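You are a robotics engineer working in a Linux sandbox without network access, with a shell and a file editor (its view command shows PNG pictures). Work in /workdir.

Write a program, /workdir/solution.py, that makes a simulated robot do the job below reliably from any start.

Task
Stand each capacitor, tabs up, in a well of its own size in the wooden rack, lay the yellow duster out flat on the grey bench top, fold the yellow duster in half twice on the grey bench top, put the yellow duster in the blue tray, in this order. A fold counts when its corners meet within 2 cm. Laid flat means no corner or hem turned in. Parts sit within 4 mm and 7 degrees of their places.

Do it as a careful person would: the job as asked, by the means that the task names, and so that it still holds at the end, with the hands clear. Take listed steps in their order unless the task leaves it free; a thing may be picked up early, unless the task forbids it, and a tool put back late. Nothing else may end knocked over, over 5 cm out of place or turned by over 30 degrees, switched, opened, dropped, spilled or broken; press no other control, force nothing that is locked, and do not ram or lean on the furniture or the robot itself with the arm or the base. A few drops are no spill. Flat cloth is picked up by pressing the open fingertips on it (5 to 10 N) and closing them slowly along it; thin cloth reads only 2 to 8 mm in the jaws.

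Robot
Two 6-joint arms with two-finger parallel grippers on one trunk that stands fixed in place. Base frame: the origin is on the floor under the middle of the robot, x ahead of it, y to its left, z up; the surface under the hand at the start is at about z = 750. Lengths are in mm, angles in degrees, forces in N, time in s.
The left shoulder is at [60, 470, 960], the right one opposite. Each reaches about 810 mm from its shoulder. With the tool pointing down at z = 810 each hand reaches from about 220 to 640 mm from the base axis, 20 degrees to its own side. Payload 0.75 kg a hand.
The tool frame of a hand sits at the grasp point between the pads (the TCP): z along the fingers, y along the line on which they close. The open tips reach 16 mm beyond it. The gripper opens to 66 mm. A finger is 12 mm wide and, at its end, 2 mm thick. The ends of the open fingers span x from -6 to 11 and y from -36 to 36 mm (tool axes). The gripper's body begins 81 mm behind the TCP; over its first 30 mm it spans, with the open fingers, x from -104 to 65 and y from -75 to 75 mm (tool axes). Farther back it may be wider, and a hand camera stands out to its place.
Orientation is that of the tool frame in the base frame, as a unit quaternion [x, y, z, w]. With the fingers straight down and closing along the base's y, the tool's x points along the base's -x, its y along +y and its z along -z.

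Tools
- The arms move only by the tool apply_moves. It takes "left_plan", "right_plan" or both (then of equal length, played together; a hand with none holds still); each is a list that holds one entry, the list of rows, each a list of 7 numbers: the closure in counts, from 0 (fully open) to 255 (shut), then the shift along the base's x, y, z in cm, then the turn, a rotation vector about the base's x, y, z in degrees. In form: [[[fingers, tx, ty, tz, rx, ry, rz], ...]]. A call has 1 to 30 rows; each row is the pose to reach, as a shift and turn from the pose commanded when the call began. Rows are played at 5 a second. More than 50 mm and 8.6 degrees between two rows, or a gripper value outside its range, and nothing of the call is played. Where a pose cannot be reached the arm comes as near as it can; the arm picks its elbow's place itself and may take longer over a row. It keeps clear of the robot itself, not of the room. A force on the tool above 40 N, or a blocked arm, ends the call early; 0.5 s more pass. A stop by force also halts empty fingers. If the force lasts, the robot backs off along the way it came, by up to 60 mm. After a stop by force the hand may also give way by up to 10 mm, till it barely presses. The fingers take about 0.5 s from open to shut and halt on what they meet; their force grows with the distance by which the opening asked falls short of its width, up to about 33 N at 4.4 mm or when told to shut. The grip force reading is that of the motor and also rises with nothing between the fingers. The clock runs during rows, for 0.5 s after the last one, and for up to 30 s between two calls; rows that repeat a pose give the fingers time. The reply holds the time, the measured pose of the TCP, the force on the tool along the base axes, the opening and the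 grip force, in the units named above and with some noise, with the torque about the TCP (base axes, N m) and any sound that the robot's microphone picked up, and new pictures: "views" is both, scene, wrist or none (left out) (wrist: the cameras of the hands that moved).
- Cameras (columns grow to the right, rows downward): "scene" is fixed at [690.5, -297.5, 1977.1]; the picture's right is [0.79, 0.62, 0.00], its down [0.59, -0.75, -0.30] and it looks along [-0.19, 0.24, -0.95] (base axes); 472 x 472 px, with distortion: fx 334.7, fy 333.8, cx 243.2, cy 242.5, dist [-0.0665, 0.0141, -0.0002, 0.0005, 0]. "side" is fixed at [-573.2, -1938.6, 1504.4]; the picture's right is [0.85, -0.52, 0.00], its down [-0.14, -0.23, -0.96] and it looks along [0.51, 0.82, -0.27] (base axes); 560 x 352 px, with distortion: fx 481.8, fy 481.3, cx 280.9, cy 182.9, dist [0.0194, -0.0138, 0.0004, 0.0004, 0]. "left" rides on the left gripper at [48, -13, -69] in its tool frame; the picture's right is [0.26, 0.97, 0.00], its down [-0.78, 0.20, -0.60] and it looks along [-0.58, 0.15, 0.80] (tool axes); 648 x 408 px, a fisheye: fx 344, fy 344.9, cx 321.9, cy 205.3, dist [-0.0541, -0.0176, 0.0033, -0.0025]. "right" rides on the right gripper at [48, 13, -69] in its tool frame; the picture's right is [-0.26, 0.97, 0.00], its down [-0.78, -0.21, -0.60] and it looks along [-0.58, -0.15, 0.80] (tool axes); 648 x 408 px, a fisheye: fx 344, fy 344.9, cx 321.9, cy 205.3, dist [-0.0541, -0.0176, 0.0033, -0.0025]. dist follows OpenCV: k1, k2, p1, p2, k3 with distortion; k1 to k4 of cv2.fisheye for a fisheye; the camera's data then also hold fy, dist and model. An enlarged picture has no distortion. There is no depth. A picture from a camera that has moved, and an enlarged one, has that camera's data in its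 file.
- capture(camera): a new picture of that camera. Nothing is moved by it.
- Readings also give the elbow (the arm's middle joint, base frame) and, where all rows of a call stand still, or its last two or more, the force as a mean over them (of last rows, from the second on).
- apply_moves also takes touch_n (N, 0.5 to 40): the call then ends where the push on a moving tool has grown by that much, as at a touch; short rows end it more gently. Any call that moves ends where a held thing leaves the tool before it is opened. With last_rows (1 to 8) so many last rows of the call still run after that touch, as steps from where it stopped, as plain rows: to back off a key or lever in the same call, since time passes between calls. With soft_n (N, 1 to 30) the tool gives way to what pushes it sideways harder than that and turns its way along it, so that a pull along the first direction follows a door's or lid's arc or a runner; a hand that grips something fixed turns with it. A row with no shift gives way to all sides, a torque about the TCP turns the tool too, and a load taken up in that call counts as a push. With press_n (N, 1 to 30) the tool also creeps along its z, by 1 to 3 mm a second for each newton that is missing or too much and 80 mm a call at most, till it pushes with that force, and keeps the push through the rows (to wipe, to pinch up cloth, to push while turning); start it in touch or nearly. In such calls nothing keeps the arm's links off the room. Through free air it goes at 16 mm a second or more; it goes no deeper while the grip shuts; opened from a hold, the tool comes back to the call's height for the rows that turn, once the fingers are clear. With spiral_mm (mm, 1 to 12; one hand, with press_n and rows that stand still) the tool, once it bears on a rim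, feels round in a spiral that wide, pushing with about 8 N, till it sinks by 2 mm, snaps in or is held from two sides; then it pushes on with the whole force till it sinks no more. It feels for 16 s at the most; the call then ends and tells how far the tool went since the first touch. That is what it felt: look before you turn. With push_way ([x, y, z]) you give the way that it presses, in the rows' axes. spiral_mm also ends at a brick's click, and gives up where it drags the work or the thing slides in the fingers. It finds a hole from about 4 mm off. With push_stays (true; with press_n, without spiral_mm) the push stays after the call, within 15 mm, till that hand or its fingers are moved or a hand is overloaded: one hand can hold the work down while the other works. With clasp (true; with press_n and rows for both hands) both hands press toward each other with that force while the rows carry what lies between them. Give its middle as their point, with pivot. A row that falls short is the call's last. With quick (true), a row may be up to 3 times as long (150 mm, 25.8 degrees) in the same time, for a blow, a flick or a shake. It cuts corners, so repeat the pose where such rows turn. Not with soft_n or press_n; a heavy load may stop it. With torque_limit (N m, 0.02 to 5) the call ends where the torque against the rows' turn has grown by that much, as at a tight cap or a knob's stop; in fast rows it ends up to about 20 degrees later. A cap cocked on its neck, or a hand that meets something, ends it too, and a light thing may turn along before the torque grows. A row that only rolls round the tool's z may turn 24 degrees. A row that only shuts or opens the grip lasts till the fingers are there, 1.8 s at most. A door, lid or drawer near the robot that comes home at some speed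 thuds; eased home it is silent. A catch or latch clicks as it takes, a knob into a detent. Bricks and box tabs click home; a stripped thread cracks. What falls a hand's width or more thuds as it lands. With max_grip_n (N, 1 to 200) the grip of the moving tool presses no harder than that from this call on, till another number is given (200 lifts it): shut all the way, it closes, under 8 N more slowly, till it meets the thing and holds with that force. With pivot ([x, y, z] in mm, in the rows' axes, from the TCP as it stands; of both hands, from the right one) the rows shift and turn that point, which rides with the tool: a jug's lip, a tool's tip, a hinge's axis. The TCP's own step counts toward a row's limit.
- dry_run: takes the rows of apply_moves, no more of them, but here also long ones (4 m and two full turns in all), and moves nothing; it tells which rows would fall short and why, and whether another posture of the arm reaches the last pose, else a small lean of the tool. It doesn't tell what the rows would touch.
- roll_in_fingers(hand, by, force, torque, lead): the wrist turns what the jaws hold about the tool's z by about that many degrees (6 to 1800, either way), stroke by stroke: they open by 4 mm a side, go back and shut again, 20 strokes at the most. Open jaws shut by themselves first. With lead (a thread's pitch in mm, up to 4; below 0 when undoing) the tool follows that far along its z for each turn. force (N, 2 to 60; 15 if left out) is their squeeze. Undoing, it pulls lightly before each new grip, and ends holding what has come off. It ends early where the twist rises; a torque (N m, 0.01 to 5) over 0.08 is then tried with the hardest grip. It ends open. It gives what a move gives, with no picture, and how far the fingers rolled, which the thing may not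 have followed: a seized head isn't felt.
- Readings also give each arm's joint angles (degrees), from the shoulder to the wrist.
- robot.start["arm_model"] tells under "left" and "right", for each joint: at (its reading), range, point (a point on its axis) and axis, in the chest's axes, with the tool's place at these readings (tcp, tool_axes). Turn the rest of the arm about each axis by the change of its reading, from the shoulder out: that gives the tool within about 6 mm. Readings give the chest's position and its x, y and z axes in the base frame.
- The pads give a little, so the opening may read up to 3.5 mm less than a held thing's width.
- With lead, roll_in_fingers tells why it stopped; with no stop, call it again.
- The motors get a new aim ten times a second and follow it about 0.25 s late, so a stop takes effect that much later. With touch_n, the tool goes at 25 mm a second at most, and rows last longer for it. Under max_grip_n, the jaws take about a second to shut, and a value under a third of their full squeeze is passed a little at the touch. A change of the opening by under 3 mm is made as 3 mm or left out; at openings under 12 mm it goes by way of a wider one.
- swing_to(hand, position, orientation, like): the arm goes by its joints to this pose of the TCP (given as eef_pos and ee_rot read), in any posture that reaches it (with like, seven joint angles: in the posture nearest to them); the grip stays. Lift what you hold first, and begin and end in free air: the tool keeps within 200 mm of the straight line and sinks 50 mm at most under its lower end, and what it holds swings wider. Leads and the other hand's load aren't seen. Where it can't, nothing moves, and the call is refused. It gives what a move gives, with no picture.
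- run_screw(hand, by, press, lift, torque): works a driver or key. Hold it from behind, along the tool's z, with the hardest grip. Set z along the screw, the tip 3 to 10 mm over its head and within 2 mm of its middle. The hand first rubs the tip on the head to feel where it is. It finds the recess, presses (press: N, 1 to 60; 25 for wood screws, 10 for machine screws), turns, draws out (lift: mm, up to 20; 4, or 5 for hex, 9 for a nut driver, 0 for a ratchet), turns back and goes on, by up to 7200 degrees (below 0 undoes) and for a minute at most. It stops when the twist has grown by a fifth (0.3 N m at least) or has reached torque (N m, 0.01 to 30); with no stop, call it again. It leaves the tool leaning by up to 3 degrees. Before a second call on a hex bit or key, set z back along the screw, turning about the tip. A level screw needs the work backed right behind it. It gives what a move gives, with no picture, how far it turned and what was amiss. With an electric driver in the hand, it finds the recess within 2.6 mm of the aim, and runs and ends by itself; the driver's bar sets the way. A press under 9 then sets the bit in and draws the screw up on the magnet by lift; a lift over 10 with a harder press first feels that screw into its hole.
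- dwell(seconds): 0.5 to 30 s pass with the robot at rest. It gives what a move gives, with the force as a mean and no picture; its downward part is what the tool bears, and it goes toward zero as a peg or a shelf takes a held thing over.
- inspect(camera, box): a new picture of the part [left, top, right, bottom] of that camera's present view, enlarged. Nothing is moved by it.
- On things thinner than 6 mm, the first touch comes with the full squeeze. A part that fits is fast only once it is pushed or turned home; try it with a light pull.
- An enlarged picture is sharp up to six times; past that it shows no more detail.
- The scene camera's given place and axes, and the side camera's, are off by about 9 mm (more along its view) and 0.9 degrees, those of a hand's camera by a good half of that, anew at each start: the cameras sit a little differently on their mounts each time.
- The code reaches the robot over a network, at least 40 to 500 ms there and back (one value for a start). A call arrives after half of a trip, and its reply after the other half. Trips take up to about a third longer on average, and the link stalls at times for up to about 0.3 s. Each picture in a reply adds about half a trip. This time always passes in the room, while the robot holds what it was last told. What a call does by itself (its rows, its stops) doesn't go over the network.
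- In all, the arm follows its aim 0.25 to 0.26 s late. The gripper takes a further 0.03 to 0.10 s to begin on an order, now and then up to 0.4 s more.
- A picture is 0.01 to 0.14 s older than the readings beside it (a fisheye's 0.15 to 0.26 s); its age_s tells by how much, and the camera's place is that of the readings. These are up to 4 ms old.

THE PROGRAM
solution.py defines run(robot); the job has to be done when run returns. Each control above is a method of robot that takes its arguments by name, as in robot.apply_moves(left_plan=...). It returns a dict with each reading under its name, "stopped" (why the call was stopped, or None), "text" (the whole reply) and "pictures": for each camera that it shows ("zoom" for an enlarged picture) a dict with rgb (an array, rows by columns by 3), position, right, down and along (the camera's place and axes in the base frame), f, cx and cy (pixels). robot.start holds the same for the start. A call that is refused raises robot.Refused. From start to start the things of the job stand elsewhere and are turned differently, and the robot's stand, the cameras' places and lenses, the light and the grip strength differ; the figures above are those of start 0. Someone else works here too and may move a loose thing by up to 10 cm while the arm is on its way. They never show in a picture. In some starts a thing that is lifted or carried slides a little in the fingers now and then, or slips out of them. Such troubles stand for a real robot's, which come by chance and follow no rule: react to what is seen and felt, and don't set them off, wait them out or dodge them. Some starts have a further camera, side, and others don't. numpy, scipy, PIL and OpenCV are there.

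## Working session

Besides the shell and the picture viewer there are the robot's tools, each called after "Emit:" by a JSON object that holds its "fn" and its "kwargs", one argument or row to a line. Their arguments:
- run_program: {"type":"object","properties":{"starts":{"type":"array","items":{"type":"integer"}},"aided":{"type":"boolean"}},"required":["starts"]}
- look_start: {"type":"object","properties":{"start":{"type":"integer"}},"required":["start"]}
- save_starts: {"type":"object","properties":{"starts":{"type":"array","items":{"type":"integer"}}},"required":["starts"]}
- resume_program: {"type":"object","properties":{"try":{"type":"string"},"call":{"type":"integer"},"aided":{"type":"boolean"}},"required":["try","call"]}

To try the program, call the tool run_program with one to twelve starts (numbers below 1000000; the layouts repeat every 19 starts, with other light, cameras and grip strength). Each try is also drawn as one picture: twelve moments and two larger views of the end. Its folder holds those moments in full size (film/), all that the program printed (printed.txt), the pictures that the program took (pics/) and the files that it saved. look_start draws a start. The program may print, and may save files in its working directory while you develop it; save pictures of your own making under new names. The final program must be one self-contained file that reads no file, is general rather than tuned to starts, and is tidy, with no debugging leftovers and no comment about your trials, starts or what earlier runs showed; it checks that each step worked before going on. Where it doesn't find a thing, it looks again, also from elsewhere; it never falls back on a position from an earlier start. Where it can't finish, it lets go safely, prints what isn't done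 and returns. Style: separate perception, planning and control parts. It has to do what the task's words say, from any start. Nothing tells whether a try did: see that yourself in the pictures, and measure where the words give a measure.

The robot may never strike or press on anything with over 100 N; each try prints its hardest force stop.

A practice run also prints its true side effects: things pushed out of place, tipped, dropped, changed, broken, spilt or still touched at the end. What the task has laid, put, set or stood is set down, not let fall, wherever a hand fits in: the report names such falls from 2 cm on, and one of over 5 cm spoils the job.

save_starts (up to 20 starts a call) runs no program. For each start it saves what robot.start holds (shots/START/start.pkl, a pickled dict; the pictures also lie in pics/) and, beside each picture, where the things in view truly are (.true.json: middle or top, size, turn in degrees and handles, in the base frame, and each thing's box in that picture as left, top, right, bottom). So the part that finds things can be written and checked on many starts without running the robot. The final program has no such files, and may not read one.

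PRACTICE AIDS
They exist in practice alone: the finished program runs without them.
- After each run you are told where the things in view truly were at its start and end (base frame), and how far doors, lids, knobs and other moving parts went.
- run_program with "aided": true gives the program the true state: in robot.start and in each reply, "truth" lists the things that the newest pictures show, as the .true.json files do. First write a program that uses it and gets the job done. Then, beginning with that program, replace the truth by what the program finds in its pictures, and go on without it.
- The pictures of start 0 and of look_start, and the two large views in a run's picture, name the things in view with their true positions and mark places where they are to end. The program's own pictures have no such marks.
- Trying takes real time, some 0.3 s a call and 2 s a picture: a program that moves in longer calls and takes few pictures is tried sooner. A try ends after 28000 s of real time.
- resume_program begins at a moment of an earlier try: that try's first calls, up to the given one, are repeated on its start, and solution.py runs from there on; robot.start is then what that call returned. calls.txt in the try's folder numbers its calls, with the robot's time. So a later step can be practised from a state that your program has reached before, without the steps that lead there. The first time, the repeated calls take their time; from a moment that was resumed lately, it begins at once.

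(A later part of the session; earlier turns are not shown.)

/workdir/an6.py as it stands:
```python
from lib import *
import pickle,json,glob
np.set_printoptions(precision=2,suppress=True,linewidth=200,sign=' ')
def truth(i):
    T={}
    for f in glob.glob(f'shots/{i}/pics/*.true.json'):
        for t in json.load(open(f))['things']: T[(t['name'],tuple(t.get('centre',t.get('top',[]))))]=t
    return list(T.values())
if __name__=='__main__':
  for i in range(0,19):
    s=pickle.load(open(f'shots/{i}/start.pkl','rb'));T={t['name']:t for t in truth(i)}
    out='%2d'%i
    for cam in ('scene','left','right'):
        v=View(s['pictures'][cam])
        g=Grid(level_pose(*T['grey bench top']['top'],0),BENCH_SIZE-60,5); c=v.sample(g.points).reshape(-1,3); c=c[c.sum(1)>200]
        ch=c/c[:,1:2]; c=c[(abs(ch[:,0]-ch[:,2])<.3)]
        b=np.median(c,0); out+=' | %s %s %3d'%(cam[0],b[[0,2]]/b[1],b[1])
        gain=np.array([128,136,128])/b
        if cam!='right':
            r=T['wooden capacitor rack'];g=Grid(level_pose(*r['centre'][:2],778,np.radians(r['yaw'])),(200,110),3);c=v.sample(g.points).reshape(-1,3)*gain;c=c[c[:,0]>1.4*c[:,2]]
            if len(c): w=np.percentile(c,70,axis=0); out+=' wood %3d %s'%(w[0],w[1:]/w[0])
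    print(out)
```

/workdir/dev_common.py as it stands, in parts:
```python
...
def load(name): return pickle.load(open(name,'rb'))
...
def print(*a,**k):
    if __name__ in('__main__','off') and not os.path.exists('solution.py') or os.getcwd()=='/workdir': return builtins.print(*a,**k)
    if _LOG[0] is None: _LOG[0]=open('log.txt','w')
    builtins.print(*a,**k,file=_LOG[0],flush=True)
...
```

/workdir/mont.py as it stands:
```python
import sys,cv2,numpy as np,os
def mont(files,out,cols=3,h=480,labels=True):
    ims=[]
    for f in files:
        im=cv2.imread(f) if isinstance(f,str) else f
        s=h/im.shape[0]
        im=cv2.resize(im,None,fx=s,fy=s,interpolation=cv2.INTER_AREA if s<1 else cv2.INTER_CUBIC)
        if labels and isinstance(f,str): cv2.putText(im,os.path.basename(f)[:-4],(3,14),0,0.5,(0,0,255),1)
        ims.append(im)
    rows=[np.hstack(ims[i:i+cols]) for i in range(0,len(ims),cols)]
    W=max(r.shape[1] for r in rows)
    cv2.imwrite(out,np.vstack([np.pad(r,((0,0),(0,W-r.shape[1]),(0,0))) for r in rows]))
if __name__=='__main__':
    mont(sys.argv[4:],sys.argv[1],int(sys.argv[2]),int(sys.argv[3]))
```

```bash
cd /workdir && cat src/g_planning.py src/f_calibration.py
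```

```text
# ======================================================================================================
# Planning: what is in the way, and poses that keep clear of it
# ======================================================================================================

STAND_FRONT, STAND_TOP_Z = 215.0, 875.0      # the robot's own stand


def box_surface(low, high, spacing):
    axes = [np.linspace(a, b, int((b - a) / spacing) + 2) for a, b in zip(low, high)]
    points = np.stack(np.meshgrid(*axes), -1).reshape(-1, 3)
    return points[np.any(np.isclose(points, low) | np.isclose(points, high), 1)]


def finger_points(opening):
    """Points on the two fingers, in the tool frame."""
    depth, across, face, side = (part.ravel() for part in np.meshgrid(
        [16, 8, 0, -10, -20, -32, -45, -60], np.linspace(-1, 1, 5), [0, 1], [-1, 1]))
    width, thickness = np.interp(depth, (-45, 16), (23, 7)), np.interp(depth, (-45, 16), (18, 3))
    return np.stack([2 + across * width, side * (opening / 2 + face * thickness), depth], 1)


HAND_BODY = np.vstack([box_surface(low, high, 18) for low, high in (
    ((-26, -76, -110), (26, 76, -64)), ((28, -34, -100), (68, 34, -55)),
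    ((-116, -25, -140), (-60, 25, -84)), ((-42, -42, -225), (42, 42, -110)))])


def hand_points(opening):
    return np.vstack([finger_points(opening), HAND_BODY])


def distance_to_block(points, top, size):
    """From a block that stands on the bench; `top` is the pose of the middle of its upper face."""
    local = carry(inverse(top), points)
    return outside(np.c_[np.abs(local[:, :2]) - size[:2] / 2, local[:, 2]])


@dataclass
class Room:
    """What is known of the things on the bench."""
    bench: np.ndarray = None
    card: np.ndarray = None
    tray: np.ndarray = None
    rack: np.ndarray = None
    capacitors: list = field(default_factory=list)

    @property
    def wall(self):
        return self.bench[1, 3] + BENCH_SIZE[1] / 2 + WALL_GAP

    def well_floor(self, well):
        return carry(self.rack, WELLS[well][1]) - WELL_DEPTH * UP

    def free_wells(self, kind):
        taken = [each.well for each in self.capacitors]
        return [well for well, (size, _) in enumerate(WELLS) if size == kind and well not in taken]

    def loose_capacitors(self):
        return [each for each in self.capacitors if each.well is None]

    def place_rack(self, pose):
        self.rack = pose
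        for each in self.capacitors:
            if each.well is not None:
                each.pose = make_pose(self.well_floor(each.well))

    def open_bench(self, points):
        """Which points lie on the bench, but not under the rack or the card."""
        return (within(carry(inverse(self.bench), points), BENCH_SIZE, 5) & (self.furniture_gaps(points) > WALL_GAP - 5)
                & ~within(carry(inverse(self.rack), points), RACK_SIZE, 5))

    def furniture_gaps(self, points):
        """Each point's distance from the wall, the robot's stand and the instruction card."""
        gaps = np.minimum(self.wall - points[:, 1], outside(np.c_[points[:, 0] - STAND_FRONT, points[:, 2] - STAND_TOP_Z]))
        if self.card is not None:
            local = carry(inverse(self.card), points)
            front = local @ unit((-CARD_SIZE[2], 0, CARD_RIDGE))
            gaps = np.minimum(gaps, outside(np.c_[front, np.abs(local[:, 1]) - CARD_SIZE[1] / 2]))
        return gaps

    def thing_gaps(self, points, spared=()):
        """Each point's distance from the rack, the tray and the capacitors, but for those `spared`."""
        gaps = [distance_to_block(points, getattr(self, name), size)
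                for name, size in (('rack', RACK_SIZE), ('tray', TRAY_SIZE))
                if getattr(self, name) is not None and not any(name is other for other in spared)]
        gaps += [each.distances(points) for each in self.capacitors if not any(each is other for other in spared)]
        return np.min(gaps + [np.full(len(points), np.inf)], 0)

    def clearance(self, pose, opening=FULL_OPENING, spared=()):
        """How near a hand comes to anything; the furniture's place is less sure, so it counts as nearer."""
        points = carry(pose, hand_points(opening))
        return min(self.furniture_gaps(points).min() - 8, self.thing_gaps(points, spared).min(),
                   carry(pose, HAND_BODY)[:, 2].min() - BENCH_Z)


def ease_of(model, pose):
    """How many degrees the arm is from a limit, from full stretch or from a straight wrist at this pose."""
    joints = model.joints_for(pose)
    if joints is None:
        return -1.0
    return float(np.degrees(min(model.chain.margin(joints), joints[2] - np.radians(12), joints[4] - np.radians(6))))


def viewing_pose(model, target, axes, distance, ahead=14.0):
    """The pose from which the hand's camera sees `target` so many degrees ahead of the fingers' direction."""
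    way = np.array([-np.sin(np.radians(ahead)), 0.0, np.cos(np.radians(ahead))])
    return make_pose(target - axes @ (model.seat[:3, 3] * (1, 0, 1) + distance * way), axes)


# Yaw, lean, roll, the camera's distance, and how far ahead of the fingers the rack appears.
SURVEY_STAGES = (
    ('left', ((-25, -3, 0, 420, 42), (0, -5, 0, 420, 42), (30, -3, 0, 420, 42), (65, 10, 0, 390, 38))),
    ('left', ((35, 25, 10, 290, 14), (30, 5, -22, 270, 14), (0, 3, 0, 270, 14), (-30, 5, 18, 270, 14), (-15, 28, 0, 290, 14),
              (5, 12, 0, 290, 30))),
    ('right', ((65, 25, 0, 470, 30), (85, 10, 0, 480, 42), (45, 22, 22, 480, 36), (70, 32, -20, 560, 34),
               (100, 22, 15, 600, 44), (60, 18, 25, 640, 48), (80, 38, 0, 600, 28), (78, 12, -12, 700, 52))))
SURVEY_FLOOR_Z = 895.0


def survey_poses(room, model, ways):
    """Varied poses from which a hand's camera sees the rack."""
    poses = []
    for yaw, lean, roll, distance, ahead in ways:
        for more in itertools.product((0, 40, 80, 120), (0, 10, 20), (0, 20)):
            pose = viewing_pose(model, room.rack[:3, 3], tool_axes(yaw + more[2], lean + more[1], roll), distance + more[0], ahead)
            pose = lifted(pose, max(0.0, SURVEY_FLOOR_Z - pose[2, 3]))
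            if ease_of(model, pose) > 8 and room.clearance(pose) > 30:
                poses.append(pose)
                break
    return poses


def resting_pose(side):
    return make_pose((260, 500, 1040) if side == 'left' else (280, -440, 1020), tool_axes())


def arm_solids(model, joints):
    """Point sets whose hulls hold the arm."""
    _, _, (_, shoulder, elbow, _, wrist, _) = model.chain.forward(joints)
    ball = 42 * unit(box_surface((-1, -1, -1), (1, 1, 1), 1.5))
    tool = model.tool(joints)
    return [np.vstack([shoulder + ball, elbow + ball]), np.vstack([elbow + ball, wrist + ball]),
            carry(tool, HAND_BODY), carry(tool, finger_points(FULL_OPENING))]


def hidden_by_fingers(view, tool, opening):
    """Mask of what the hand's own fingers, and the lens's rim, hide in its camera's picture."""
    pixels = np.stack(np.meshgrid(*map(np.arange, view.size)), -1)
    hidden = np.linalg.norm(pixels - view.centre, axis=-1) > (318 if view.model == 'fisheye' else np.inf)
    for side in (-1, 1):
        outline_of_finger = [(x, side * (opening / 2 + y), z) for z, xs, ys in ((17.5, (-5, 9), (-0.5, 4)), (-50, (-23, 27), (4, 34)))
                             for x in xs for y in ys]
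        hidden |= view.covered_by(carry(tool, outline_of_finger))
    return hidden


GRIP_DEPTH = 14.0                            # of the pads, below a capacitor's lid
GRIP_ROOM, RELEASE_ROOM = 14.0, 8.0          # by how much the fingers open wider than a capacitor


def upright_hold(kind, lean):
    """The pose in the tool frame of an upright capacitor that is taken with this lean."""
    axes = tool_axes(0, lean)
    return inverse(make_pose((kind.height - GRIP_DEPTH) * UP - axes @ PAD, axes))


def hand_for(held, foot, yaw):
    """The hand's pose that stands a held capacitor on `foot`."""
    return level_pose(*foot, np.radians(yaw)) @ inverse(held)


def best_yaw(room, model, capacitor, held, foot, room_to_open):
    """The merit and the yaw of the best way to come down on `foot` with this hold; the yaw is None if there is no way."""
    best, opening = (-np.inf, None), 2 * capacitor.kind.radius + room_to_open
    natural = np.degrees(bearing(foot - model.chain.shoulder)) / 2
    for yaw in sorted(np.arange(-120.0, 121.0, 10.0), key=lambda yaw: abs(yaw - natural)):
        pose, detour = hand_for(held, foot, yaw), 0.06 * abs(yaw - natural)
        if 9.0 - detour <= best[0]:
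            break
        gap = min(room.clearance(lifted(pose, height), opening, (capacitor,)) for height in (0, 20, 45))
        if gap > 1.5:
            ease = min(ease_of(model, lifted(pose, height)) for height in (-5, 110))
            merit = min(gap, 9.0) - detour - 0.3 * max(0.0, 20 - ease)
            if ease > 4 and merit > best[0]:
                best = (merit, yaw)
    return best


def plan_transfer(room, model, capacitor, well):
    """Merit, lean and yaw for taking a capacitor such that it can be stood in this well; None if there is no way."""
    plans = []
    for lean in (0.0, 10.0, 20.0, 28.0, 36.0):
        held = upright_hold(capacitor.kind, lean)
        first, yaw = best_yaw(room, model, capacitor, held, capacitor.foot, GRIP_ROOM)
        second, _ = best_yaw(room, model, capacitor, held, room.well_floor(well), RELEASE_ROOM)
        if np.isfinite(first + second):
            plans.append((first + second - 0.1 * lean, lean, yaw))
            if plans[-1][0] > 14:
                break
    return max(plans, default=None)


def next_transfer(room, model):
    """The capacitor to take next, its well, and the lean and yaw of the grip; those near the rack go first."""
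    best = None
    for capacitor in sorted(room.loose_capacitors(), key=lambda each: flat_distance(each.foot, room.rack[:3, 3])):
        for well in room.free_wells(capacitor.kind):
            plan = plan_transfer(room, model, capacitor, well) if capacitor.upright else None
            if plan is not None:
                if best is None or plan[0] > best[0]:
                    best = (plan[0], capacitor, well, *plan[1:])
                break
        if best is not None and best[0] > 11:
            break
    return None if best is None else best[1:]


def free_spots(room, capacitor, near):
    """Places on the bench where a capacitor can stand with room round it, the nearest first."""
    front = room.bench[0, 3] - BENCH_SIZE[0] / 2
    spots = at_height(np.array(list(itertools.product(np.arange(front + 45, 560, 20), np.arange(280, room.wall - 90, 20)))), BENCH_Z)
    spots = spots[np.minimum(room.thing_gaps(spots + 20 * UP, (capacitor,)), room.furniture_gaps(spots)) > capacitor.kind.radius + 25]
    return spots[np.argsort(flat_distance(spots, near))]


def scouting_poses(room, model, shift):
    """Poses from which the left hand's camera sees its half of the bench, and the rack from several sides."""
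    poses, front = [], room.bench[0, 3] - BENCH_SIZE[0] / 2
    places = [((front + 25, room.wall - back), 0, -10) for back in (490, 330, 170)]
    places += [(room.rack[:2, 3] + offset, yaw, 0) for offset, yaw in (((-60, 90), -10), ((20, -10), 0), ((-70, -110), 15))]
    for place, yaw, lean in places:
        for back, more in ((0, 0), (40, 5), (80, 10), (120, 20), (170, 30)):
            x, y = np.asarray(place) + shift[:2] - (back, 0)
            pose = make_pose((max(x, 250), min(y, room.wall - 130), 985.0), tool_axes(yaw, lean + more))
            if ease_of(model, pose) > 8 and room.clearance(pose) > 25:
                poses.append(pose)
                break
    return poses


def least_gap(room, start, end, points, spared):
    """How near these points of the tool frame come to anything on the straight way between two poses."""
    count = int(np.linalg.norm(end[:3, 3] - start[:3, 3]) / 15) + 5
    swept = np.vstack([carry(blend(start, end, share), points) for share in np.linspace(0, 1, count)])
    return min(room.thing_gaps(swept, spared).min(), room.furniture_gaps(swept).min() + 6)


def route_over(room, start, end, points, spared=(), floor=0.0):
    """Poses that lead up from `start`, across as low as is safe but not under `floor`, and down to `end`."""
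    for height in max(min(start[2, 3], end[2, 3]), floor) + np.arange(0.0, 200.0, 12.0):
        first, second = (lifted(pose, max(0.0, height - pose[2, 3])) for pose in (start, end))
        if least_gap(room, first, second, points, spared) > 14:
            break
    return [first, second, end]

# ======================================================================================================
# Calibration: where the hands and the cameras truly are
# ======================================================================================================

class ArmModel:
    """An arm's true geometry: its readings corrected for joint offsets, sag, base tilt and the camera's seat."""
    OFFSETS, SAG, BASE, SEAT, FLANGE = slice(0, 6), slice(6, 12), slice(12, 18), slice(18, 24), slice(24, 27)
    SPREADS = np.array([1.5, 1.5, 1.5, 3, 3, 3] + [1e-4, 0.03, 0.05, 0.1, 0.1, 1e-4]
                       + [1, 1, 1, 0.5, 0.5, 1e-4] + [5, 5, 6, 0.5, 0.5, 0.5] + [1, 1, 0.7])

    def __init__(self, side, start):
        self.chain = Chain(start['arm_model'][side], np.array(start['chest position']))
        self.mount = inverse(self.chain.tool) @ View(start['pictures'][side]).pose
        self.errors = np.zeros(len(self.SPREADS))

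    def _base(self):
        foot = make_pose(self.chain.points[0])
        return foot @ small_pose(self.errors[self.BASE]) @ inverse(foot)

    def _slack(self, torques):
        return np.radians(self.errors[self.OFFSETS] + self.errors[self.SAG] * torques)

    def tool(self, joints, torques=None):
        torques = self.chain.weight_torques(joints) if torques is None else torques
        return self._base() @ self.chain.pose(joints + self._slack(torques)) @ make_pose(self.errors[self.FLANGE])

    @property
    def seat(self):
        """The camera's pose in the tool frame."""
        return make_pose(self.errors[self.SEAT][:3]) @ self.mount @ small_pose(np.r_[0, 0, 0, self.errors[self.SEAT][3:]])

    def joints_for(self, pose, seed=None):
        """The joint readings at which the tool truly has this pose, or None."""
        pose = inverse(self._base()) @ pose @ make_pose(-self.errors[self.FLANGE])
        joints = self.chain.direct(pose) if seed is None else self.chain.backward(pose, seed + self._slack(0.0))
        return None if joints is None else joints - self._slack(self.chain.weight_torques(joints))

    def joints_behind(self, view, seed):
        """The joint readings that go with a picture of this hand's camera."""
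        joints = self.chain.backward(view.pose @ inverse(self.mount), seed)
        return seed if joints is None else joints


@dataclass
class RackShot:
    """The rack as seen from one camera; `model` and `joints` are None for the scene camera."""
    model: object
    joints: object
    in_camera: np.ndarray
    weight: np.ndarray

    @staticmethod
    def of(model, joints, in_camera, information):
        floor = np.diag(np.array([0.2, 0.2, 0.2, 0.05, 0.05, 0.05]) ** 2)
        spread = 0.3 * np.linalg.inv(information) + floor
        return RackShot(model, joints, in_camera, np.linalg.cholesky(np.linalg.inv(spread)).T)


def calibrate(shots, fingers, scene_pose, rack):
    """Sets the arms' errors so that all shots agree; gives the scene camera's pose, the rack's, and the shots that fit.

    `fingers` holds, for each arm's model, a view of its camera and the pixels of the fingertips in it.
    """
    models, count = list(fingers), len(ArmModel.SPREADS)
    spreads = np.r_[np.tile(ArmModel.SPREADS, len(models)), [7, 7, 12, 0.9, 0.9, 0.9], [50, 50, 0.1]]
    torques = [None if shot.model is None else shot.model.chain.weight_torques(shot.joints) for shot in shots]

    def unpack(scaled):
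        values = scaled * spreads
        for i, model in enumerate(models):
            model.errors = values[i * count:(i + 1) * count]
        return scene_pose @ small_pose(values[-9:-3]), rack @ level_pose(values[-3], values[-2], 0, values[-1])

    def misfits(scaled):
        scene, place = unpack(scaled)
        parts = []
        for shot, torque, counts in zip(shots, torques, trusted):
            camera = scene if shot.model is None else shot.model.tool(shot.joints, torque) @ shot.model.seat
            parts.append(counts * shot.weight @ pose_change(inverse(camera @ shot.in_camera) @ place))
        for model, (view, pixels) in fingers.items():
            if pixels is not None:
                parts.append((view.placed(model.seat).project(FINGER_CORNER * [[1, -1, 1], [1, 1, 1]]) - pixels).ravel())
        return np.concatenate(parts + [scaled])

    scaled, trusted = np.zeros(len(spreads)), np.ones(len(shots), bool)
    while True:
        scaled = least_squares(misfits, scaled, max_nfev=5).x
        sizes = np.sqrt(np.mean(misfits(scaled)[:6 * len(shots)].reshape(-1, 6) ** 2, 1))
        if sizes.max() < 2.5:
            return (*unpack(scaled), trusted)
        trusted[sizes.argmax()] = False
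```

```bash
cd /workdir && cat src/e_duster.py src/j_survey.py; cat dev_common.py dev_k0.py
```

```text
# ======================================================================================================
# Perception: the duster
# ======================================================================================================

def cloth_colour(rgb):
    return ramp(-blueness(rgb), 0.12, 0.4)


def stripe_colour(rgb):
    return ramp(-shares(rgb)[0], -0.8, -0.6)


@dataclass(eq=False)
class Corner:
    """A corner of the duster's outline; `sides` lead away from it, and `likeness` tells if the pattern suits a true one."""
    point: np.ndarray
    sides: np.ndarray
    likeness: float

    @property
    def inward(self):
        return unit(self.sides.sum(0))

    @property
    def true(self):
        return self.likeness > 0.6


class Footprint:
    """The duster as it lies on a level, from pictures and their masks; each picture fills in what those before it hide."""

    def __init__(self, pictures, grid):
        self.grid, self.seen = grid, np.zeros(grid.points.shape[:2], bool)
        self.rgb = np.full(grid.points.shape, GREY, np.float32)
        for view, hidden in pictures:
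            new = (view.sample(grid.points, ~hidden) > 0.99) & ~self.seen
            self.rgb[new] = view.sample(grid.points, smooth(view.rgb, 0.5))[new]
            self.seen |= new
        cloth = cv2.morphologyEx((cloth_colour(self.rgb) > 0.5).astype(np.uint8), cv2.MORPH_OPEN, np.ones((3, 3)))
        contours = [each for each in cv2.findContours(cloth, cv2.RETR_EXTERNAL, cv2.CHAIN_APPROX_NONE)[0]
                    if cv2.contourArea(each) * grid.step ** 2 > 600 and self._yellow_within(each)]
        self.cloth = cv2.drawContours(np.zeros_like(cloth), contours, -1, 1, cv2.FILLED) > 0
        self.outlines = [grid.point(each[:, 0]) for each in contours]

    def _yellow_within(self, contour):
        inside = cv2.drawContours(np.zeros(self.seen.shape, np.uint8), [contour], -1, 1, cv2.FILLED) > 0
        return np.mean(blueness(self.rgb[inside]) < -0.42) > 0.2

    @property
    def points(self):
        return self.grid.points[self.cloth]

    @property
    def area(self):
        return self.cloth.sum() * self.grid.step ** 2

    def value(self, image, points):
        return values_at(image, self.grid.cell(points), 0.0)

    def unseen_border(self):
        """Points of the outline at which the duster may go on out of sight."""
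        points = np.vstack(self.outlines + [np.zeros((0, 3))])
        return points[self.value(cv2.erode(self.seen.astype(np.uint8), np.ones((5, 5)), borderValue=0), points) < 0.5]

    def _likeness(self, point, sides):
        u, v = np.meshgrid(np.arange(2.0, 64.0), np.arange(2.0, 64.0))
        points = point + u[..., None] * sides[0] + v[..., None] * sides[1]
        shown = self.value(self.cloth, points) > 0.99
        if shown.mean() < 0.6:
            return 0.0
        stripes = self.value(stripe_colour(self.rgb), points)[shown]
        patterns = [smooth(((u + a) % CHECK < STRIPE) | ((v + b) % CHECK < STRIPE), 2.0)[shown]
                    for a, b in itertools.product((0, STRIPE), repeat=2)]
        return max(unit(stripes - stripes.mean()) @ unit(pattern - pattern.mean()) for pattern in patterns)

    def _corner_at(self, line, index):
        reach = np.linalg.norm(line - line[index], axis=1)
        arms = []
        for way in (-1, 1):
            run = (index + way * np.arange(min(len(line), int(60 / self.grid.step)))) % len(line)
            run = run[:np.argmax(np.r_[reach[run], np.inf] > 32)]
            points = line[run[reach[run] > 6]]
            if len(points) < 8:
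                return None
            _, spread, axes = np.linalg.svd(points - points.mean(0), full_matrices=False)
            if spread[1] > 1.3 * np.sqrt(len(points)) or self.value(self.seen, points + 3 * unit(line[index] - line.mean(0))).mean() < 0.6:
                return None
            arms.append((points.mean(0), axes[0] * np.sign(axes[0] @ (points.mean(0) - line[index]))))
        (first, first_way), (second, second_way) = arms
        if abs(first_way @ second_way) > 0.45:
            return None
        sides = np.array([first_way, second_way])
        point = first + first_way * np.linalg.solve((sides * [[1], [-1]]).T[:2], (second - first)[:2])[0]
        if np.linalg.norm(point - line[index]) > 9 or self.value(self.cloth, (point + 15 * sides.sum(0))[None])[0] < 0.5:
            return None
        return Corner(point, sides, self._likeness(point, sides))

    def corners(self):
        """The outline's square corners, the truest first."""
        found, span = [], int(20 / self.grid.step)
        for line in self.outlines:
            sharpness = np.sum(unit(np.roll(line, span, 0) - line) * unit(np.roll(line, -span, 0) - line), 1)
            for index in np.argsort(-sharpness):
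                if sharpness[index] < -0.6:
                    break
                if sharpness[index] >= sharpness.take(np.arange(index - span // 2, index + span // 2), mode='wrap').max():
                    corner = self._corner_at(line, index)
                    if corner is not None and all(flat_distance(corner.point, other.point) > 10 for other in found):
                        found.append(corner)
        return sorted(found, key=lambda corner: -corner.likeness)


# ======================================================================================================
# The job: looking round
# ======================================================================================================

def hidden_by_arms(rig, view):
    return np.any([view.covered_by(solid) for arm in rig.arms for solid in arm_solids(arm.model, arm.joints)], 0)


def hand_view(rig, arm):
    """A picture from a hand's camera and the mask of what its fingers hide."""
    view = rig.look(arm)
    return view, hidden_by_fingers(view, arm.pose, arm.opening)


def rack_points(rack, margin=15.0):
    return carry(rack, box_corners(RACK_SIZE + 2 * margin))


def find_furniture(rig, room):
    scene = rig.overview()
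    room.bench = find_bench(scene)
    room.card = find_card(scene, room.bench)
    room.tray = find_tray(scene, level_pose(500, 0, BENCH_Z + TRAY_SIZE[2], 0), 400, 88)


def hidden_by_capacitors(room, view):
    return np.any([view.covered_by(each.hull(1.5)) for each in room.capacitors] + [np.zeros(view.rgb.shape[:2], bool)], 0)


def rack_from_above(rig, room):
    """Finds the rack with the scene camera; gives that camera's shot of it."""
    view = rig.overview()
    rough = search_rack(view, level_pose(520, 200, RACK_TOP_Z, -np.pi / 2), 320, 88, hidden_by_arms(rig, view))
    view = rig.overview(rack_points(rough, 25))
    hidden = hidden_by_arms(rig, view)
    room.place_rack(search_rack(view, rough, 12, 4, hidden))
    hidden |= hidden_by_capacitors(room, view)
    level, free = (fit_rack(view, room.rack, level, hidden) for level in (True, False))
    if level is None or free is None or not free.sure:
        raise Trouble('the scene camera does not show the rack')
    room.place_rack(level.pose)
    return RackShot.of(None, None, inverse(rig.scene_pose) @ free.pose, free.information)


def photograph_rack(rig, room, arm, ways):
    """Takes one hand round the rack; gives its shots of the rack, and each whole picture with the joints behind it."""
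    shots, pictures = [], []
    for pose in survey_poses(room, arm.model, ways):
        rig.go(arm, pose)
        view, hidden = hand_view(rig, arm)
        pictures.append((view, arm.joints))
        rough = aim_at_rack(view, room.rack, hidden)
        if np.linalg.norm(view.position - rough[:3, 3]) > 350:
            view = rig.look(arm, rack_points(rough))
        for _ in range(2):
            sighting = fit_rack(view, rough, level=False, hidden=hidden_by_fingers(view, arm.pose, arm.opening))
            if sighting is not None and sighting.support > 150 and sighting.share > 0.65:
                shots.append(RackShot.of(arm.model, arm.joints, inverse(arm.pose @ arm.model.seat) @ sighting.pose, sighting.information))
                break
            rough = rough if sighting is None else sighting.pose
    return shots, pictures


def calibrate_on_rack(rig, room):
    """Calibrates both arms and the scene camera, in stages; gives the left hand's views."""
    rig.move({arm: [resting_pose(arm.side)] for arm in rig.arms})
    find_furniture(rig, room)
    shots, pictures, fingers = [rack_from_above(rig, room)], {arm: [] for arm in rig.arms}, {}
    for side, ways in SURVEY_STAGES:
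        arm = getattr(rig, side)
        if arm is rig.right:
            rig.go(rig.left, lifted(rig.left.pose, max(0.0, 960 - rig.left.position[2])), resting_pose('left'))
        new_shots, new_pictures = photograph_rack(rig, room, arm, ways)
        if len(new_shots) < len(ways) / 2:
            raise Trouble(f'the {side} hand does not see the rack')
        shots, pictures[arm] = shots + new_shots, pictures[arm] + new_pictures
        views = [view.placed(arm.model.mount) for view, _ in pictures[arm]]
        fingers[arm.model] = (views[0], find_fingertips(views))
        rig.scene_pose, room.rack, trusted = calibrate(shots, fingers, rig.scene_given, room.rack)
        if not trusted[0] or trusted.mean() < 0.75:
            raise Trouble('the cameras do not agree on the rack')
        if ways is SURVEY_STAGES[0][1]:
            find_furniture(rig, room)
    rig.go(rig.right, resting_pose('right'))
    rack = room.rack
    rack_from_above(rig, room)
    if separation(rack, room.rack)[0] > 3:
        raise Trouble('the rack has been moved')
    find_furniture(rig, room)
    model = rig.left.model
    return [view.placed(model.tool(joints) @ model.seat) for view, joints in pictures[rig.left]]


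def survey(rig):
    """Finds the fixed things and calibrates the robot; gives the room and the left hand's views of it."""
    room = Room()
    for _ in range(3):
        try:
            return room, calibrate_on_rack(rig, room)
        except Trouble as trouble:
            print(f'Looking round again: {trouble}.')
    raise Trouble('the robot could not be calibrated on the rack')
import pickle, time, os
np.set_printoptions(precision=2,suppress=True,linewidth=200,sign=' ')
class Spy:
    """Wraps the robot: keeps the newest truth and a log of calls."""
    def __init__(s,robot): s.r=robot; s.start=robot.start; s.Refused=robot.Refused; s.truth={}; s.before=0; s.log=[]; s.last=robot.start; s.t=0; s.note(robot.start)
    def note(s,r):
        for t in r.get('truth') or []:
            if 'capacitor' in t['name'] and 'rack' not in t['name']: continue
            s.truth[t['name']]=t
        if r.get('truth'): s.all=r['truth']
        s.t=r.get('t',s.t)
    def __getattr__(s,name):
        f=getattr(s.r,name)
        def g(**kw):
            t=time.time(); r=f(**kw); s.note(r); s.last=r
            s.log.append((name,{k:v for k,v in kw.items()},{k:v for k,v in r.items() if k not in('pictures',)},time.time()-t))
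            return r
        return g
def save_state(rig,name,**extra):
    r=rig.robot; rig.robot=None
    pickle.dump((rig.__dict__,extra),open(name,'wb')) ; rig.robot=r
def P(p,yaw=0,lean=0,roll=0): return make_pose(p,tool_axes(yaw,lean,roll))
def save_view(v,name): cv2.imwrite(name,np.clip(v.rgb,0,255).astype(np.uint8)[...,::-1])
class _U(pickle.Unpickler):
    def find_class(s,m,n): return globals()[n] if n in globals() and not m.startswith(('numpy','builtins','copyreg','scipy')) else super().find_class(m,n)
class _P(pickle.Pickler):
    def reducer_override(s,o):
        if isinstance(o,type) and globals().get(o.__name__) is o and o.__module__==__name__: return (eval,('__import__("builtins").KLASS["%s"]'%o.__name__,))
        return NotImplemented
import builtins; builtins.KLASS=globals()
def dump(o,name): _P(open(name,'wb')).dump(o)
def load(name): return pickle.load(open(name,'rb'))
def save_state(rig,name,**extra):
    spy=rig.robot; d=dict(rig.__dict__); d.pop('robot')
    n=getattr(spy,'before',0)+len(spy.log); dump((d,extra,n),name+'.pkl'); print('STATE',name,'call',n,'t',spy.t,'real',round(sum(l[3] for l in spy.log)))
def load_state(robot,name):
    d,extra,n=load(name); rig=Rig.__new__(Rig); rig.__dict__.update(d)
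    if robot is not None: rig.robot=Spy(robot); rig.robot.before=n
    return rig,extra
_LOG=[None]
def print(*a,**k):
    if __name__ in('__main__','off') and not os.path.exists('solution.py') or os.getcwd()=='/workdir': return builtins.print(*a,**k)
    if _LOG[0] is None: _LOG[0]=open('log.txt','w')
    builtins.print(*a,**k,file=_LOG[0],flush=True)
FMT={}
def trace(*names):
    for n in names:
        def mk(f,n):
            def g(*a,**k):
                try: r=f(*a,**k)
                except Trouble as e:
                    print(' ',n,'TROUBLE',e,'call',SPY.before+len(SPY.log),'t',SPY.t); raise
                print(' ',n,'call',SPY.before+len(SPY.log),'t',SPY.t,FMT.get(n,lambda r,a:'')(r,a)); return r
            return g
        globals()[n]=mk(globals()[n],n)
TIP=np.array([2.,0,16])
def tp(p,yaw=0,lean=0,roll=0):
    a=tool_axes(yaw,lean,roll); return make_pose(np.asarray(p,float)-a@TIP,a)
def tipof(arm): return carry(arm.pose,TIP)
def begin(robot,path):
    global SPY,rig,room,L,R,E
    rig,E=load_state(robot,'/workdir/runs/'+path+'.pkl'); SPY=rig.robot; room=E['room']; L,R=rig.arms
    return rig
def gauge():
    if 'T' not in E:
        rig.overview(); rk=SPY.truth['wooden capacitor rack']; tr=SPY.truth['blue tray']
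        a=np.array(rk['centre'][:2])-tr['centre'][:2]; b=room.rack[:2,3]-room.tray[:2,3]
        dy=bearing(b)-bearing(a); E['T']=level_pose(*room.rack[:2,3],0,dy)@inverse(level_pose(*rk['centre'][:2],0,0)); print('gauge',pose_change(E['T']))
    return E['T']
def corners(tag='',centre=(450,60),rad=300,side=False):
    T=gauge(); v=rig.overview(at_height(np.array(centre)+circle(rad,8)[0][:,:2],750.)); d=SPY.truth['yellow duster']; c=carry(T,np.array(d['own_corners']))
    print(tag,'call',SPY.before+len(SPY.log),'t',SPY.t,'corners',c.round().astype(int).tolist(),'open',d['lies_open'],'top',d['top_z'],'L',tipof(L).round(),L.opening,'R',tipof(R).round(),R.opening)
    if side: SPY.inspect(camera='side',box=side if side is not True else [150,60,430,340])
    return c
def note(tag):
    r=SPY.last; print('   ',tag,'t',r.get('t'),'stopped',r.get('stopped'),*[f"{s[0]} op {r.get(s+'_gripper_width')} gf {r.get(s+'_gripper_force')} F {r.get(s+'_wrist_force')} tip {tipof(getattr(rig,s)).round(1)}" for s in('left','right')])
def pinch(spec,opening=36,over=6,rows=6,look=True):
    """spec: arm->(xy,yaw,lean)"""
    for a in spec: a.closure=closure_for(opening)
    at=lambda z:{a:[tp(at_height(np.asarray(p,float)[:2],750+z+5*np.sin(np.radians(abs(l)))),y,l)] for a,(p,y,l) in spec.items()}
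    rig.move(at(60)); 
    if look: [rig.look(a) for a in spec]
    rig.move(at(8),speed=100); rig.move(at(-over),speed=30,free=False); note('pressed')
    if look: [rig.look(a) for a in spec]
    rig.grip({a:0 for a in spec},rows=rows); note('closed')
    if SPY.last['stopped']: print(SPY.last['text'])
    if look: [rig.look(a) for a in spec]
def save(name): save_state(rig,name,**E)
def rel(arms,rows,**o):
    """raw rows relative to the command: rows=[(closure,dx,dy,dz mm)]"""
    r=rig._call('apply_moves',**{a.side+'_plan':[[[float(c),x/10,y/10,z/10,0,0,0] for c,x,y,z in rows]] for a in arms},**o)
    for a in arms: a.command=None; a.closure=rows[-1][0]
    return r
def ppinch(spec,opening=36,press=7,rows=5,look=True,hover=60):
    for a in spec: a.closure=closure_for(opening)
    at=lambda z:{a:[tp(at_height(np.asarray(s[0],float)[:2],750+z+5*np.sin(np.radians(abs(s[2])))),*s[1:])] for a,s in spec.items()}
    rig.move(at(hover)); rig.move(at(10),speed=100); rig.move(at(1),speed=30,free=False); note('touch')
    c0=closure_for(opening)
    rel(spec,[(c0,0,0,0)]*5,press_n=press,push_way=[0,0,-1]); note('pressed')
    if look: [rig.look(a) for a in spec]
    rel(spec,[(c,0,0,0) for c in np.linspace(c0,255,rows+1)[1:]],press_n=press,push_way=[0,0,-1]); note('closed')
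    if SPY.last['stopped']: print(SPY.last['text'])
    if look: [rig.look(a) for a in spec]
    rel(spec,[(255,0,0,12),(255,0,0,25)]); note('lifted')
PLAYS=[]
_play0=Rig._play
def _play(s,arms,rows,closures=None,**o):
    r=_play0(s,arms,rows,closures,**o)
    for a in arms:
        if a.command is not None: PLAYS.append((a.side,a.model.chain.backward(a.command,a.joints),a.joints,r[a.side+'_wrist_force'],r[a.side+'_wrist_torque']))
    return r
Rig._play=_play
def save(name): save_state(rig,name,**E); dump(PLAYS,'plays.pkl')
def qpinch(spec,opening=30,over=12,rows=4,look=False,hover=50):
    for a in spec: a.closure=closure_for(opening)
    at=lambda z:{a:[tp(at_height(np.asarray(s[0],float)[:2],752+z+5*np.sin(np.radians(abs(s[2])))),*s[1:])] for a,s in spec.items()}
    rig.move(at(hover)); rig.move(at(6),speed=100); rig.move(at(-over),speed=30,free=False); note('pressed')
    if look: [rig.look(a) for a in spec]
    rig.grip({a:0 for a in spec},rows=rows); note('closed')
    if SPY.last['stopped']: print(SPY.last['text'])
    if look: [rig.look(a) for a in spec]
    rig.move(at(15),speed=60,free=False)
```

```bash
cd /workdir && cat dev_k4.py; ls runs; cat off.py
```

```text
def run(robot):
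    begin(robot,'016_start13/released')
    c=corners('start')
    b=unit(at_height(unit(c[1]-c[0])+unit(c[3]-c[0]),0)); g=c[0]+30*b
    qpinch({L:(g,-20,10)},look=True)
    rig.move({L:[tp((420,170,900),-30,20),tp((300,230,1040),-40,30)],R:[tp((330,-115,900),40,20),tp((300,-110,1040),40,30)]}); note('both')
    c=corners('long',side=True)
    path=[(290,1015,30),(330,980,25),(410,890,20)]
    rig.move({a:[tp((x,60+s*172,z),-s*40,l) for x,z,l in path] for a,s in((L,1),(R,-1))},speed=120)
    c=corners('partial',side=True)
    rig.move({L:[tp((430,200,775),-40,15)],R:[tp((500,-112,800),20,20)]},speed=120)
    rig.grip({L:30}); rig.go(L,lifted(L.pose,120))
    c=corners('released',side=True)
    g=c[2]+(22,22,0)
    rig.go(L,tp(at_height(g,880),-60,15)); qpinch({L:(g,-60,15)},look=True)
    c=corners('pinched')
    rig.move({L:[tp((320,-60,900),-50,25),tp((420,100,1140),-30,55),tp((640,140,1140),-25,60)],R:[tp((500,-130,900),20,25),tp((500,-110,1140),25,55),tp((640,-100,1140),25,60)]}); note('both')
    c=corners('edge',side=True); save('edge')
    path=[(640,1115,55),(580,1070,50),(450,940,30),(340,830,15),(290,775,10),(280,760,10)]
    rig.move({a:[tp((x,20+s*118,z),-s*20,l) for x,z,l in path] for a,s in((L,1),(R,-1))},speed=130); note('down')
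    c=corners('down',side=True)
    rig.grip({L:30,R:30}); rig.move({a:[lifted(a.pose,100),resting_pose(a.side)] for a in(L,R)})
    c=corners('flat',side=True); save('flat')
002_start0
003_start0
003_start12
004_start0
005_start0
006_start3
007_start2
007_start5
008_start0
009_start0
010_start0
011_start0
011_start1
011_start4
011_start7
012_start0
012_start13
012_start16
012_start4
012_start7
012_start9
013_start11
013_start15
013_start2
013_start6
014_start13
015_start13
016_start13
017_start13
018_start13
from lib import *
exec(open('/workdir/dev_common.py').read())
from an6 import truth
from mont import mont
def bgr(v): return np.clip(getattr(v,'rgb',v),0,255).astype(np.uint8)[...,::-1].copy()
def dots(im,v,pts,c=(0,0,255),s=1):
    for p in v.project(pts).reshape(-1,2): cv2.circle(im,(int(round((p[0]+.5)*s*8-4)),int(round((p[1]+.5)*s*8-4))),6,c,-1,cv2.LINE_AA,3)
import json,glob,sys
def pic(f):
    d=json.load(open(f[:-4]+'.json')); d['rgb']=cv2.imread(f)[...,::-1]; return d
class Run:
    def __init__(s,run,state='racked',frm=None):
        s.dir='runs/'+run; s.rig,s.E=load_state(None,f'runs/{frm or run}/{state}.pkl'); s.room=s.E['room']
        s.files=sorted(glob.glob(s.dir+'/pics/*.png'),key=lambda f:int(f.split('/')[-1].split('_')[0]))
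        s.calls=[l.split() for l in open(s.dir+'/calls.txt')]
        pc=[int(c[0]) for c in s.calls if c[-1] in('capture','inspect')]
        fs=[f for f in s.files if int(f.split('/')[-1].split('_')[0])>0]
        s.bycall=dict(zip(pc[-len(fs):],fs))
    def view(s,f,opening=66):
        if isinstance(f,int): f=s.bycall[f]
        v=View(pic(f)); nm=f.split('_')[-1][:-4]; rig=s.rig
        if nm=='side': return v
        if np.linalg.norm(v.position-rig.scene_given[:3,3])<5:
            v.rgb*=GREY/bench_colour(v,rig.scene_colour); v=v.placed(rig.scene_pose@inverse(rig.scene_given)@v.pose); v.hidden=np.zeros(v.rgb.shape[:2],bool); v.side='scene'; return v
        arm=getattr(rig,nm); v.rgb*=GREY/bench_colour(v,arm.bench_colour)
        q=arm.model.chain.direct(v.pose@inverse(arm.model.mount)); tool=arm.model.tool(q); v=v.placed(tool@arm.model.seat); v.tool=tool; v.hidden=hidden_by_fingers(v,tool,opening); v.side=nm
        return v
    def views(s,last,n): return [s.view(c) for c in sorted(c for c in s.bycall if c<=last)[-n:]]

def draw_fp(fp,cs=None,h=420):
    im=bgr(fp.rgb); im[~fp.seen]=(90,0,90)
    for o in fp.outlines: cv2.polylines(im,[fp.grid.cell(o).round().astype(np.int32)],True,(255,0,0),1)
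    for c in (fp.corners() if cs is None else cs):
        p=tuple(fp.grid.cell(c.point).round().astype(int).tolist())
        for s in c.sides: cv2.line(im,p,tuple(fp.grid.cell(c.point+30*s).round().astype(int).tolist()),(0,255,0) if c.true else (0,0,255),2)
    im=np.ascontiguousarray(im.transpose(1,0,2)[::-1,::-1]); k=h/im.shape[0]; H,W=im.shape[:2]; im=cv2.resize(im,None,fx=k,fy=k,interpolation=cv2.INTER_AREA)
    for c in (fp.corners() if cs is None else cs):
        x,y=fp.grid.cell(c.point); cv2.putText(im,'%.2f'%c.likeness,(int((W-y)*k)-15,int((H-x)*k)-5),0,.45,(255,255,255),1,cv2.LINE_AA)
    return im
def tile(ims,cols,out='v/a.png'):
    h=max(i.shape[0] for i in ims); w=max(i.shape[1] for i in ims); ims=[cv2.copyMakeBorder(i,0,h-i.shape[0]+2,0,w-i.shape[1]+2,0) for i in ims]
    while len(ims)%cols: ims.append(ims[0]*0)
    cv2.imwrite(out,np.vstack([np.hstack(ims[i:i+cols]) for i in range(0,len(ims),cols)]))
def scene_view(f,rig):
    v=View(pic(f)); v.rgb*=GREY/bench_colour(v,rig.scene_colour); return v.placed(rig.scene_pose@inverse(rig.scene_given)@v.pose)
```

View /workdir/start0/pics/000_scene.png

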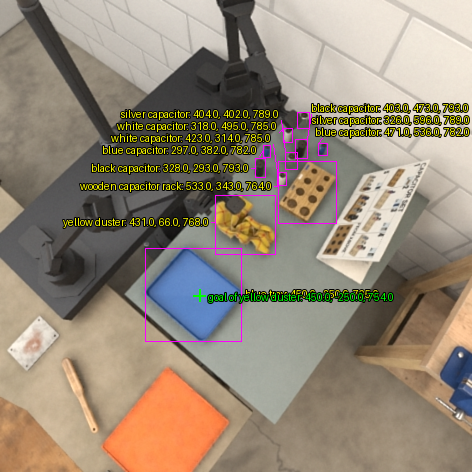

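```bash
cd /workdir && cat runs/018_start13/log.txt | cut -c1-260; ls runs/018_start13 runs/018_start13/pics | head -60; cat sheet.py; python3 sheet.py 018_start13 5 300 zoom,left,right 1; cat shots/13/pics/000_scene.true.json | python3 -c "
import json,sys
d=json.load(sys.stdin)
for t in d if isinstance(d,list) else d['things']:
    if 'duster' in t['name'] or 'tray' in t['name']: print(t)
"
```

```text
start call 308 t 494.7 corners [[481, 164, 751], [250, 334, 780], [374, 36, 751], [286, -120, 771]] open 0.5 top 795.0 L [ 330.  199.  936.] 29.7 R [ 290. -115.  776.] 1.6
    pressed t 501.3 stopped None l op 29.7 gf 0.7 F [-11.2, 11.0, 8.2] tip [ 455.8  156.8  753.7] r op 1.6 gf 32.7 F [1.4, 1.9, -0.4] tip [ 290.2 -114.2  776.1]
    closed t 503.9 stopped None l op 2.2 gf 32.6 F [-7.6, 6.2, 8.3] tip [ 456.4  156.5  753.6] r op 1.6 gf 33.0 F [0.1, 1.1, -1.1] tip [ 290.3 -114.2  776.1]
    both t 509.3 stopped None l op 2.2 gf 32.9 F [2.4, -4.4, 0.6] tip [  300.4   228.9  1040.1] r op 1.6 gf 33.2 F [1.9, 4.7, -0.6] tip [ 299.3 -108.2 1037.7]
long call 317 t 509.3 corners [[319, 218, 1050], [288, 286, 792], [293, -89, 765], [297, -112, 1031]] open 0.1 top 1056.0 L [  300.   229.  1040.] 2.2 R [ 299. -108. 1038.] 1.6
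partial call 320 t 513.1 corners [[429, 218, 896], [266, 281, 760], [286, -103, 755], [404, -116, 884]] open 0.48 top 906.0 L [ 409.  231.  890.] 2.2 R [ 407. -112.  891.] 1.6
released call 325 t 519.5 corners [[342, 183, 756], [283, 276, 761], [286, -114, 755], [498, -117, 797]] open 0.66 top 819.0 L [ 432.  201.  895.] 30.0 R [ 502. -115.  803.] 1.6
    pressed t 528.3 stopped None l op 30.0 gf 0.0 F [-1.0, 5.3, 13.4] tip [310.3 -95.9 754. ] r op 1.6 gf 32.8 F [-1.1, -1.5, -1.0] tip [ 503.5 -114.   804.9]
    closed t 535.3 stopped None l op 1.9 gf 17.0 F [-1.3, 2.4, 11.5] tip [309.1 -97.4 754.1] r op 1.6 gf 33.0 F [-1.2, -1.2, 0.3] tip [ 503.7 -113.5  805.4]
pinched call 335 t 537.2 corners [[341, 169, 756], [275, 256, 762], [290, -100, 751], [499, -116, 799]] open 0.66 top 821.0 L [307. -87. 761.] 1.9 R [ 504. -113.  805.] 1.6
    both t 543.0 stopped None l op 1.9 gf 17.0 F [10.7, -6.6, 2.7] tip [  639.8   142.3  1118.4] r op 1.6 gf 33.1 F [-7.9, -6.8, -8.0] tip [ 640.5 -100.7 1135.7]
edge call 337 t 543.0 corners [[643, -125, 794], [600, 163, 775], [625, 145, 1093], [641, -102, 1127]] open 0.09 top 1153.0 L [  640.   142.  1118.] 1.9 R [ 640. -101. 1136.] 1.6
STATE edge call 338 t 543.0 real 123
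    down t 549.0 stopped None l op 1.9 gf 16.7 F [7.8, -9.5, 5.5] tip [ 284.8  137.3  754.9] r op 1.6 gf 32.9 F [-1.9, -6.2, 0.4] tip [283.9 -95.4 762.6]
down call 340 t 549.0 corners [[615, -70, 751], [534, 213, 760], [260, 143, 758], [279, -98, 758]] open 0.75 top 777.0 L [ 285.  137.  755.] 1.9 R [284. -95. 763.] 1.6
flat call 344 t 556.0 corners [[615, -69, 751], [534, 213, 760], [244, 132, 716], [300, -102, 770]] open 0.75 top 776.0 L [  251.   503.  1014.] 29.7 R [ 280. -441. 1005.] 29.7
STATE flat call 345 t 556.0 real 148
runs/018_start13:
calls.txt
edge.pkl
film
film.png
flat.pkl
log.txt
pics
plays.pkl
printed.txt
solution.py

runs/018_start13/pics:
354_zoom.json
354_zoom.png
355_zoom.json
355_zoom.png
359_left.json
359_left.png
361_left.json
361_left.png
364_zoom.json
364_zoom.png
365_zoom.json
365_zoom.png
367_zoom.json
367_zoom.png
368_zoom.json
368_zoom.png
373_zoom.json
373_zoom.png
374_zoom.json
374_zoom.png
379_left.json
379_left.png
381_left.json
381_left.png
383_zoom.json
383_zoom.png
385_zoom.json
385_zoom.png
386_zoom.json
386_zoom.png
389_zoom.json
389_zoom.png
390_zoom.json
390_zoom.png
393_zoom.json
393_zoom.png
394_zoom.json
394_zoom.png
import sys,glob
from mont import mont
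# sheet.py run cols h [pattern] [from] [to]
a=sys.argv; fs=sorted(glob.glob(f'runs/{a[1]}/pics/*.png'),key=lambda f:int(f.split('/')[-1].split('_')[0]))
if len(a)>4: fs=[f for f in fs if any(p in f.split('/')[-1] for p in a[4].split(','))]
if len(a)>5: fs=fs[int(a[5]):int(a[6]) if len(a)>6 else None]
print([f.split('/')[-1][:-4] for f in fs]); mont(fs,'v/a.png',int(a[2]),int(a[3]))
['355_zoom', '359_left', '361_left', '364_zoom', '365_zoom', '367_zoom', '368_zoom', '373_zoom', '374_zoom', '379_left', '381_left', '383_zoom', '385_zoom', '386_zoom', '389_zoom', '390_zoom', '393_zoom', '394_zoom']
{'name': 'yellow duster', 'centre': [431.0, 66.0, 768.0], 'corners': [[346.0, 163.0, 752.0], [328.0, 13.0, 765.0], [569.0, 37.0, 763.0], [536.0, 117.0, 766.0]], 'top_z': 810.0, 'own_corners': [[517.0, 90.0, 751.0], [569.0, 37.0, 763.0], [298.0, 75.0, 752.0], [399.0, 164.0, 751.0]], 'lies_open': 0.26, 'box': [229, 184, 290, 243]}
{'name': 'duster tray', 'top': [450.0, -250.0, 754.0], 'size': [224.0, 274.0], 'yaw': -90.0}
{'name': 'blue tray', 'centre': [450.0, -250.0, 765.0], 'size': [230.0, 280.0, 30.0], 'yaw': -90.0, 'tilt': 0, 'foot_top_z': [750.0, 780.0], 'box': [148, 126, 235, 211]}
```

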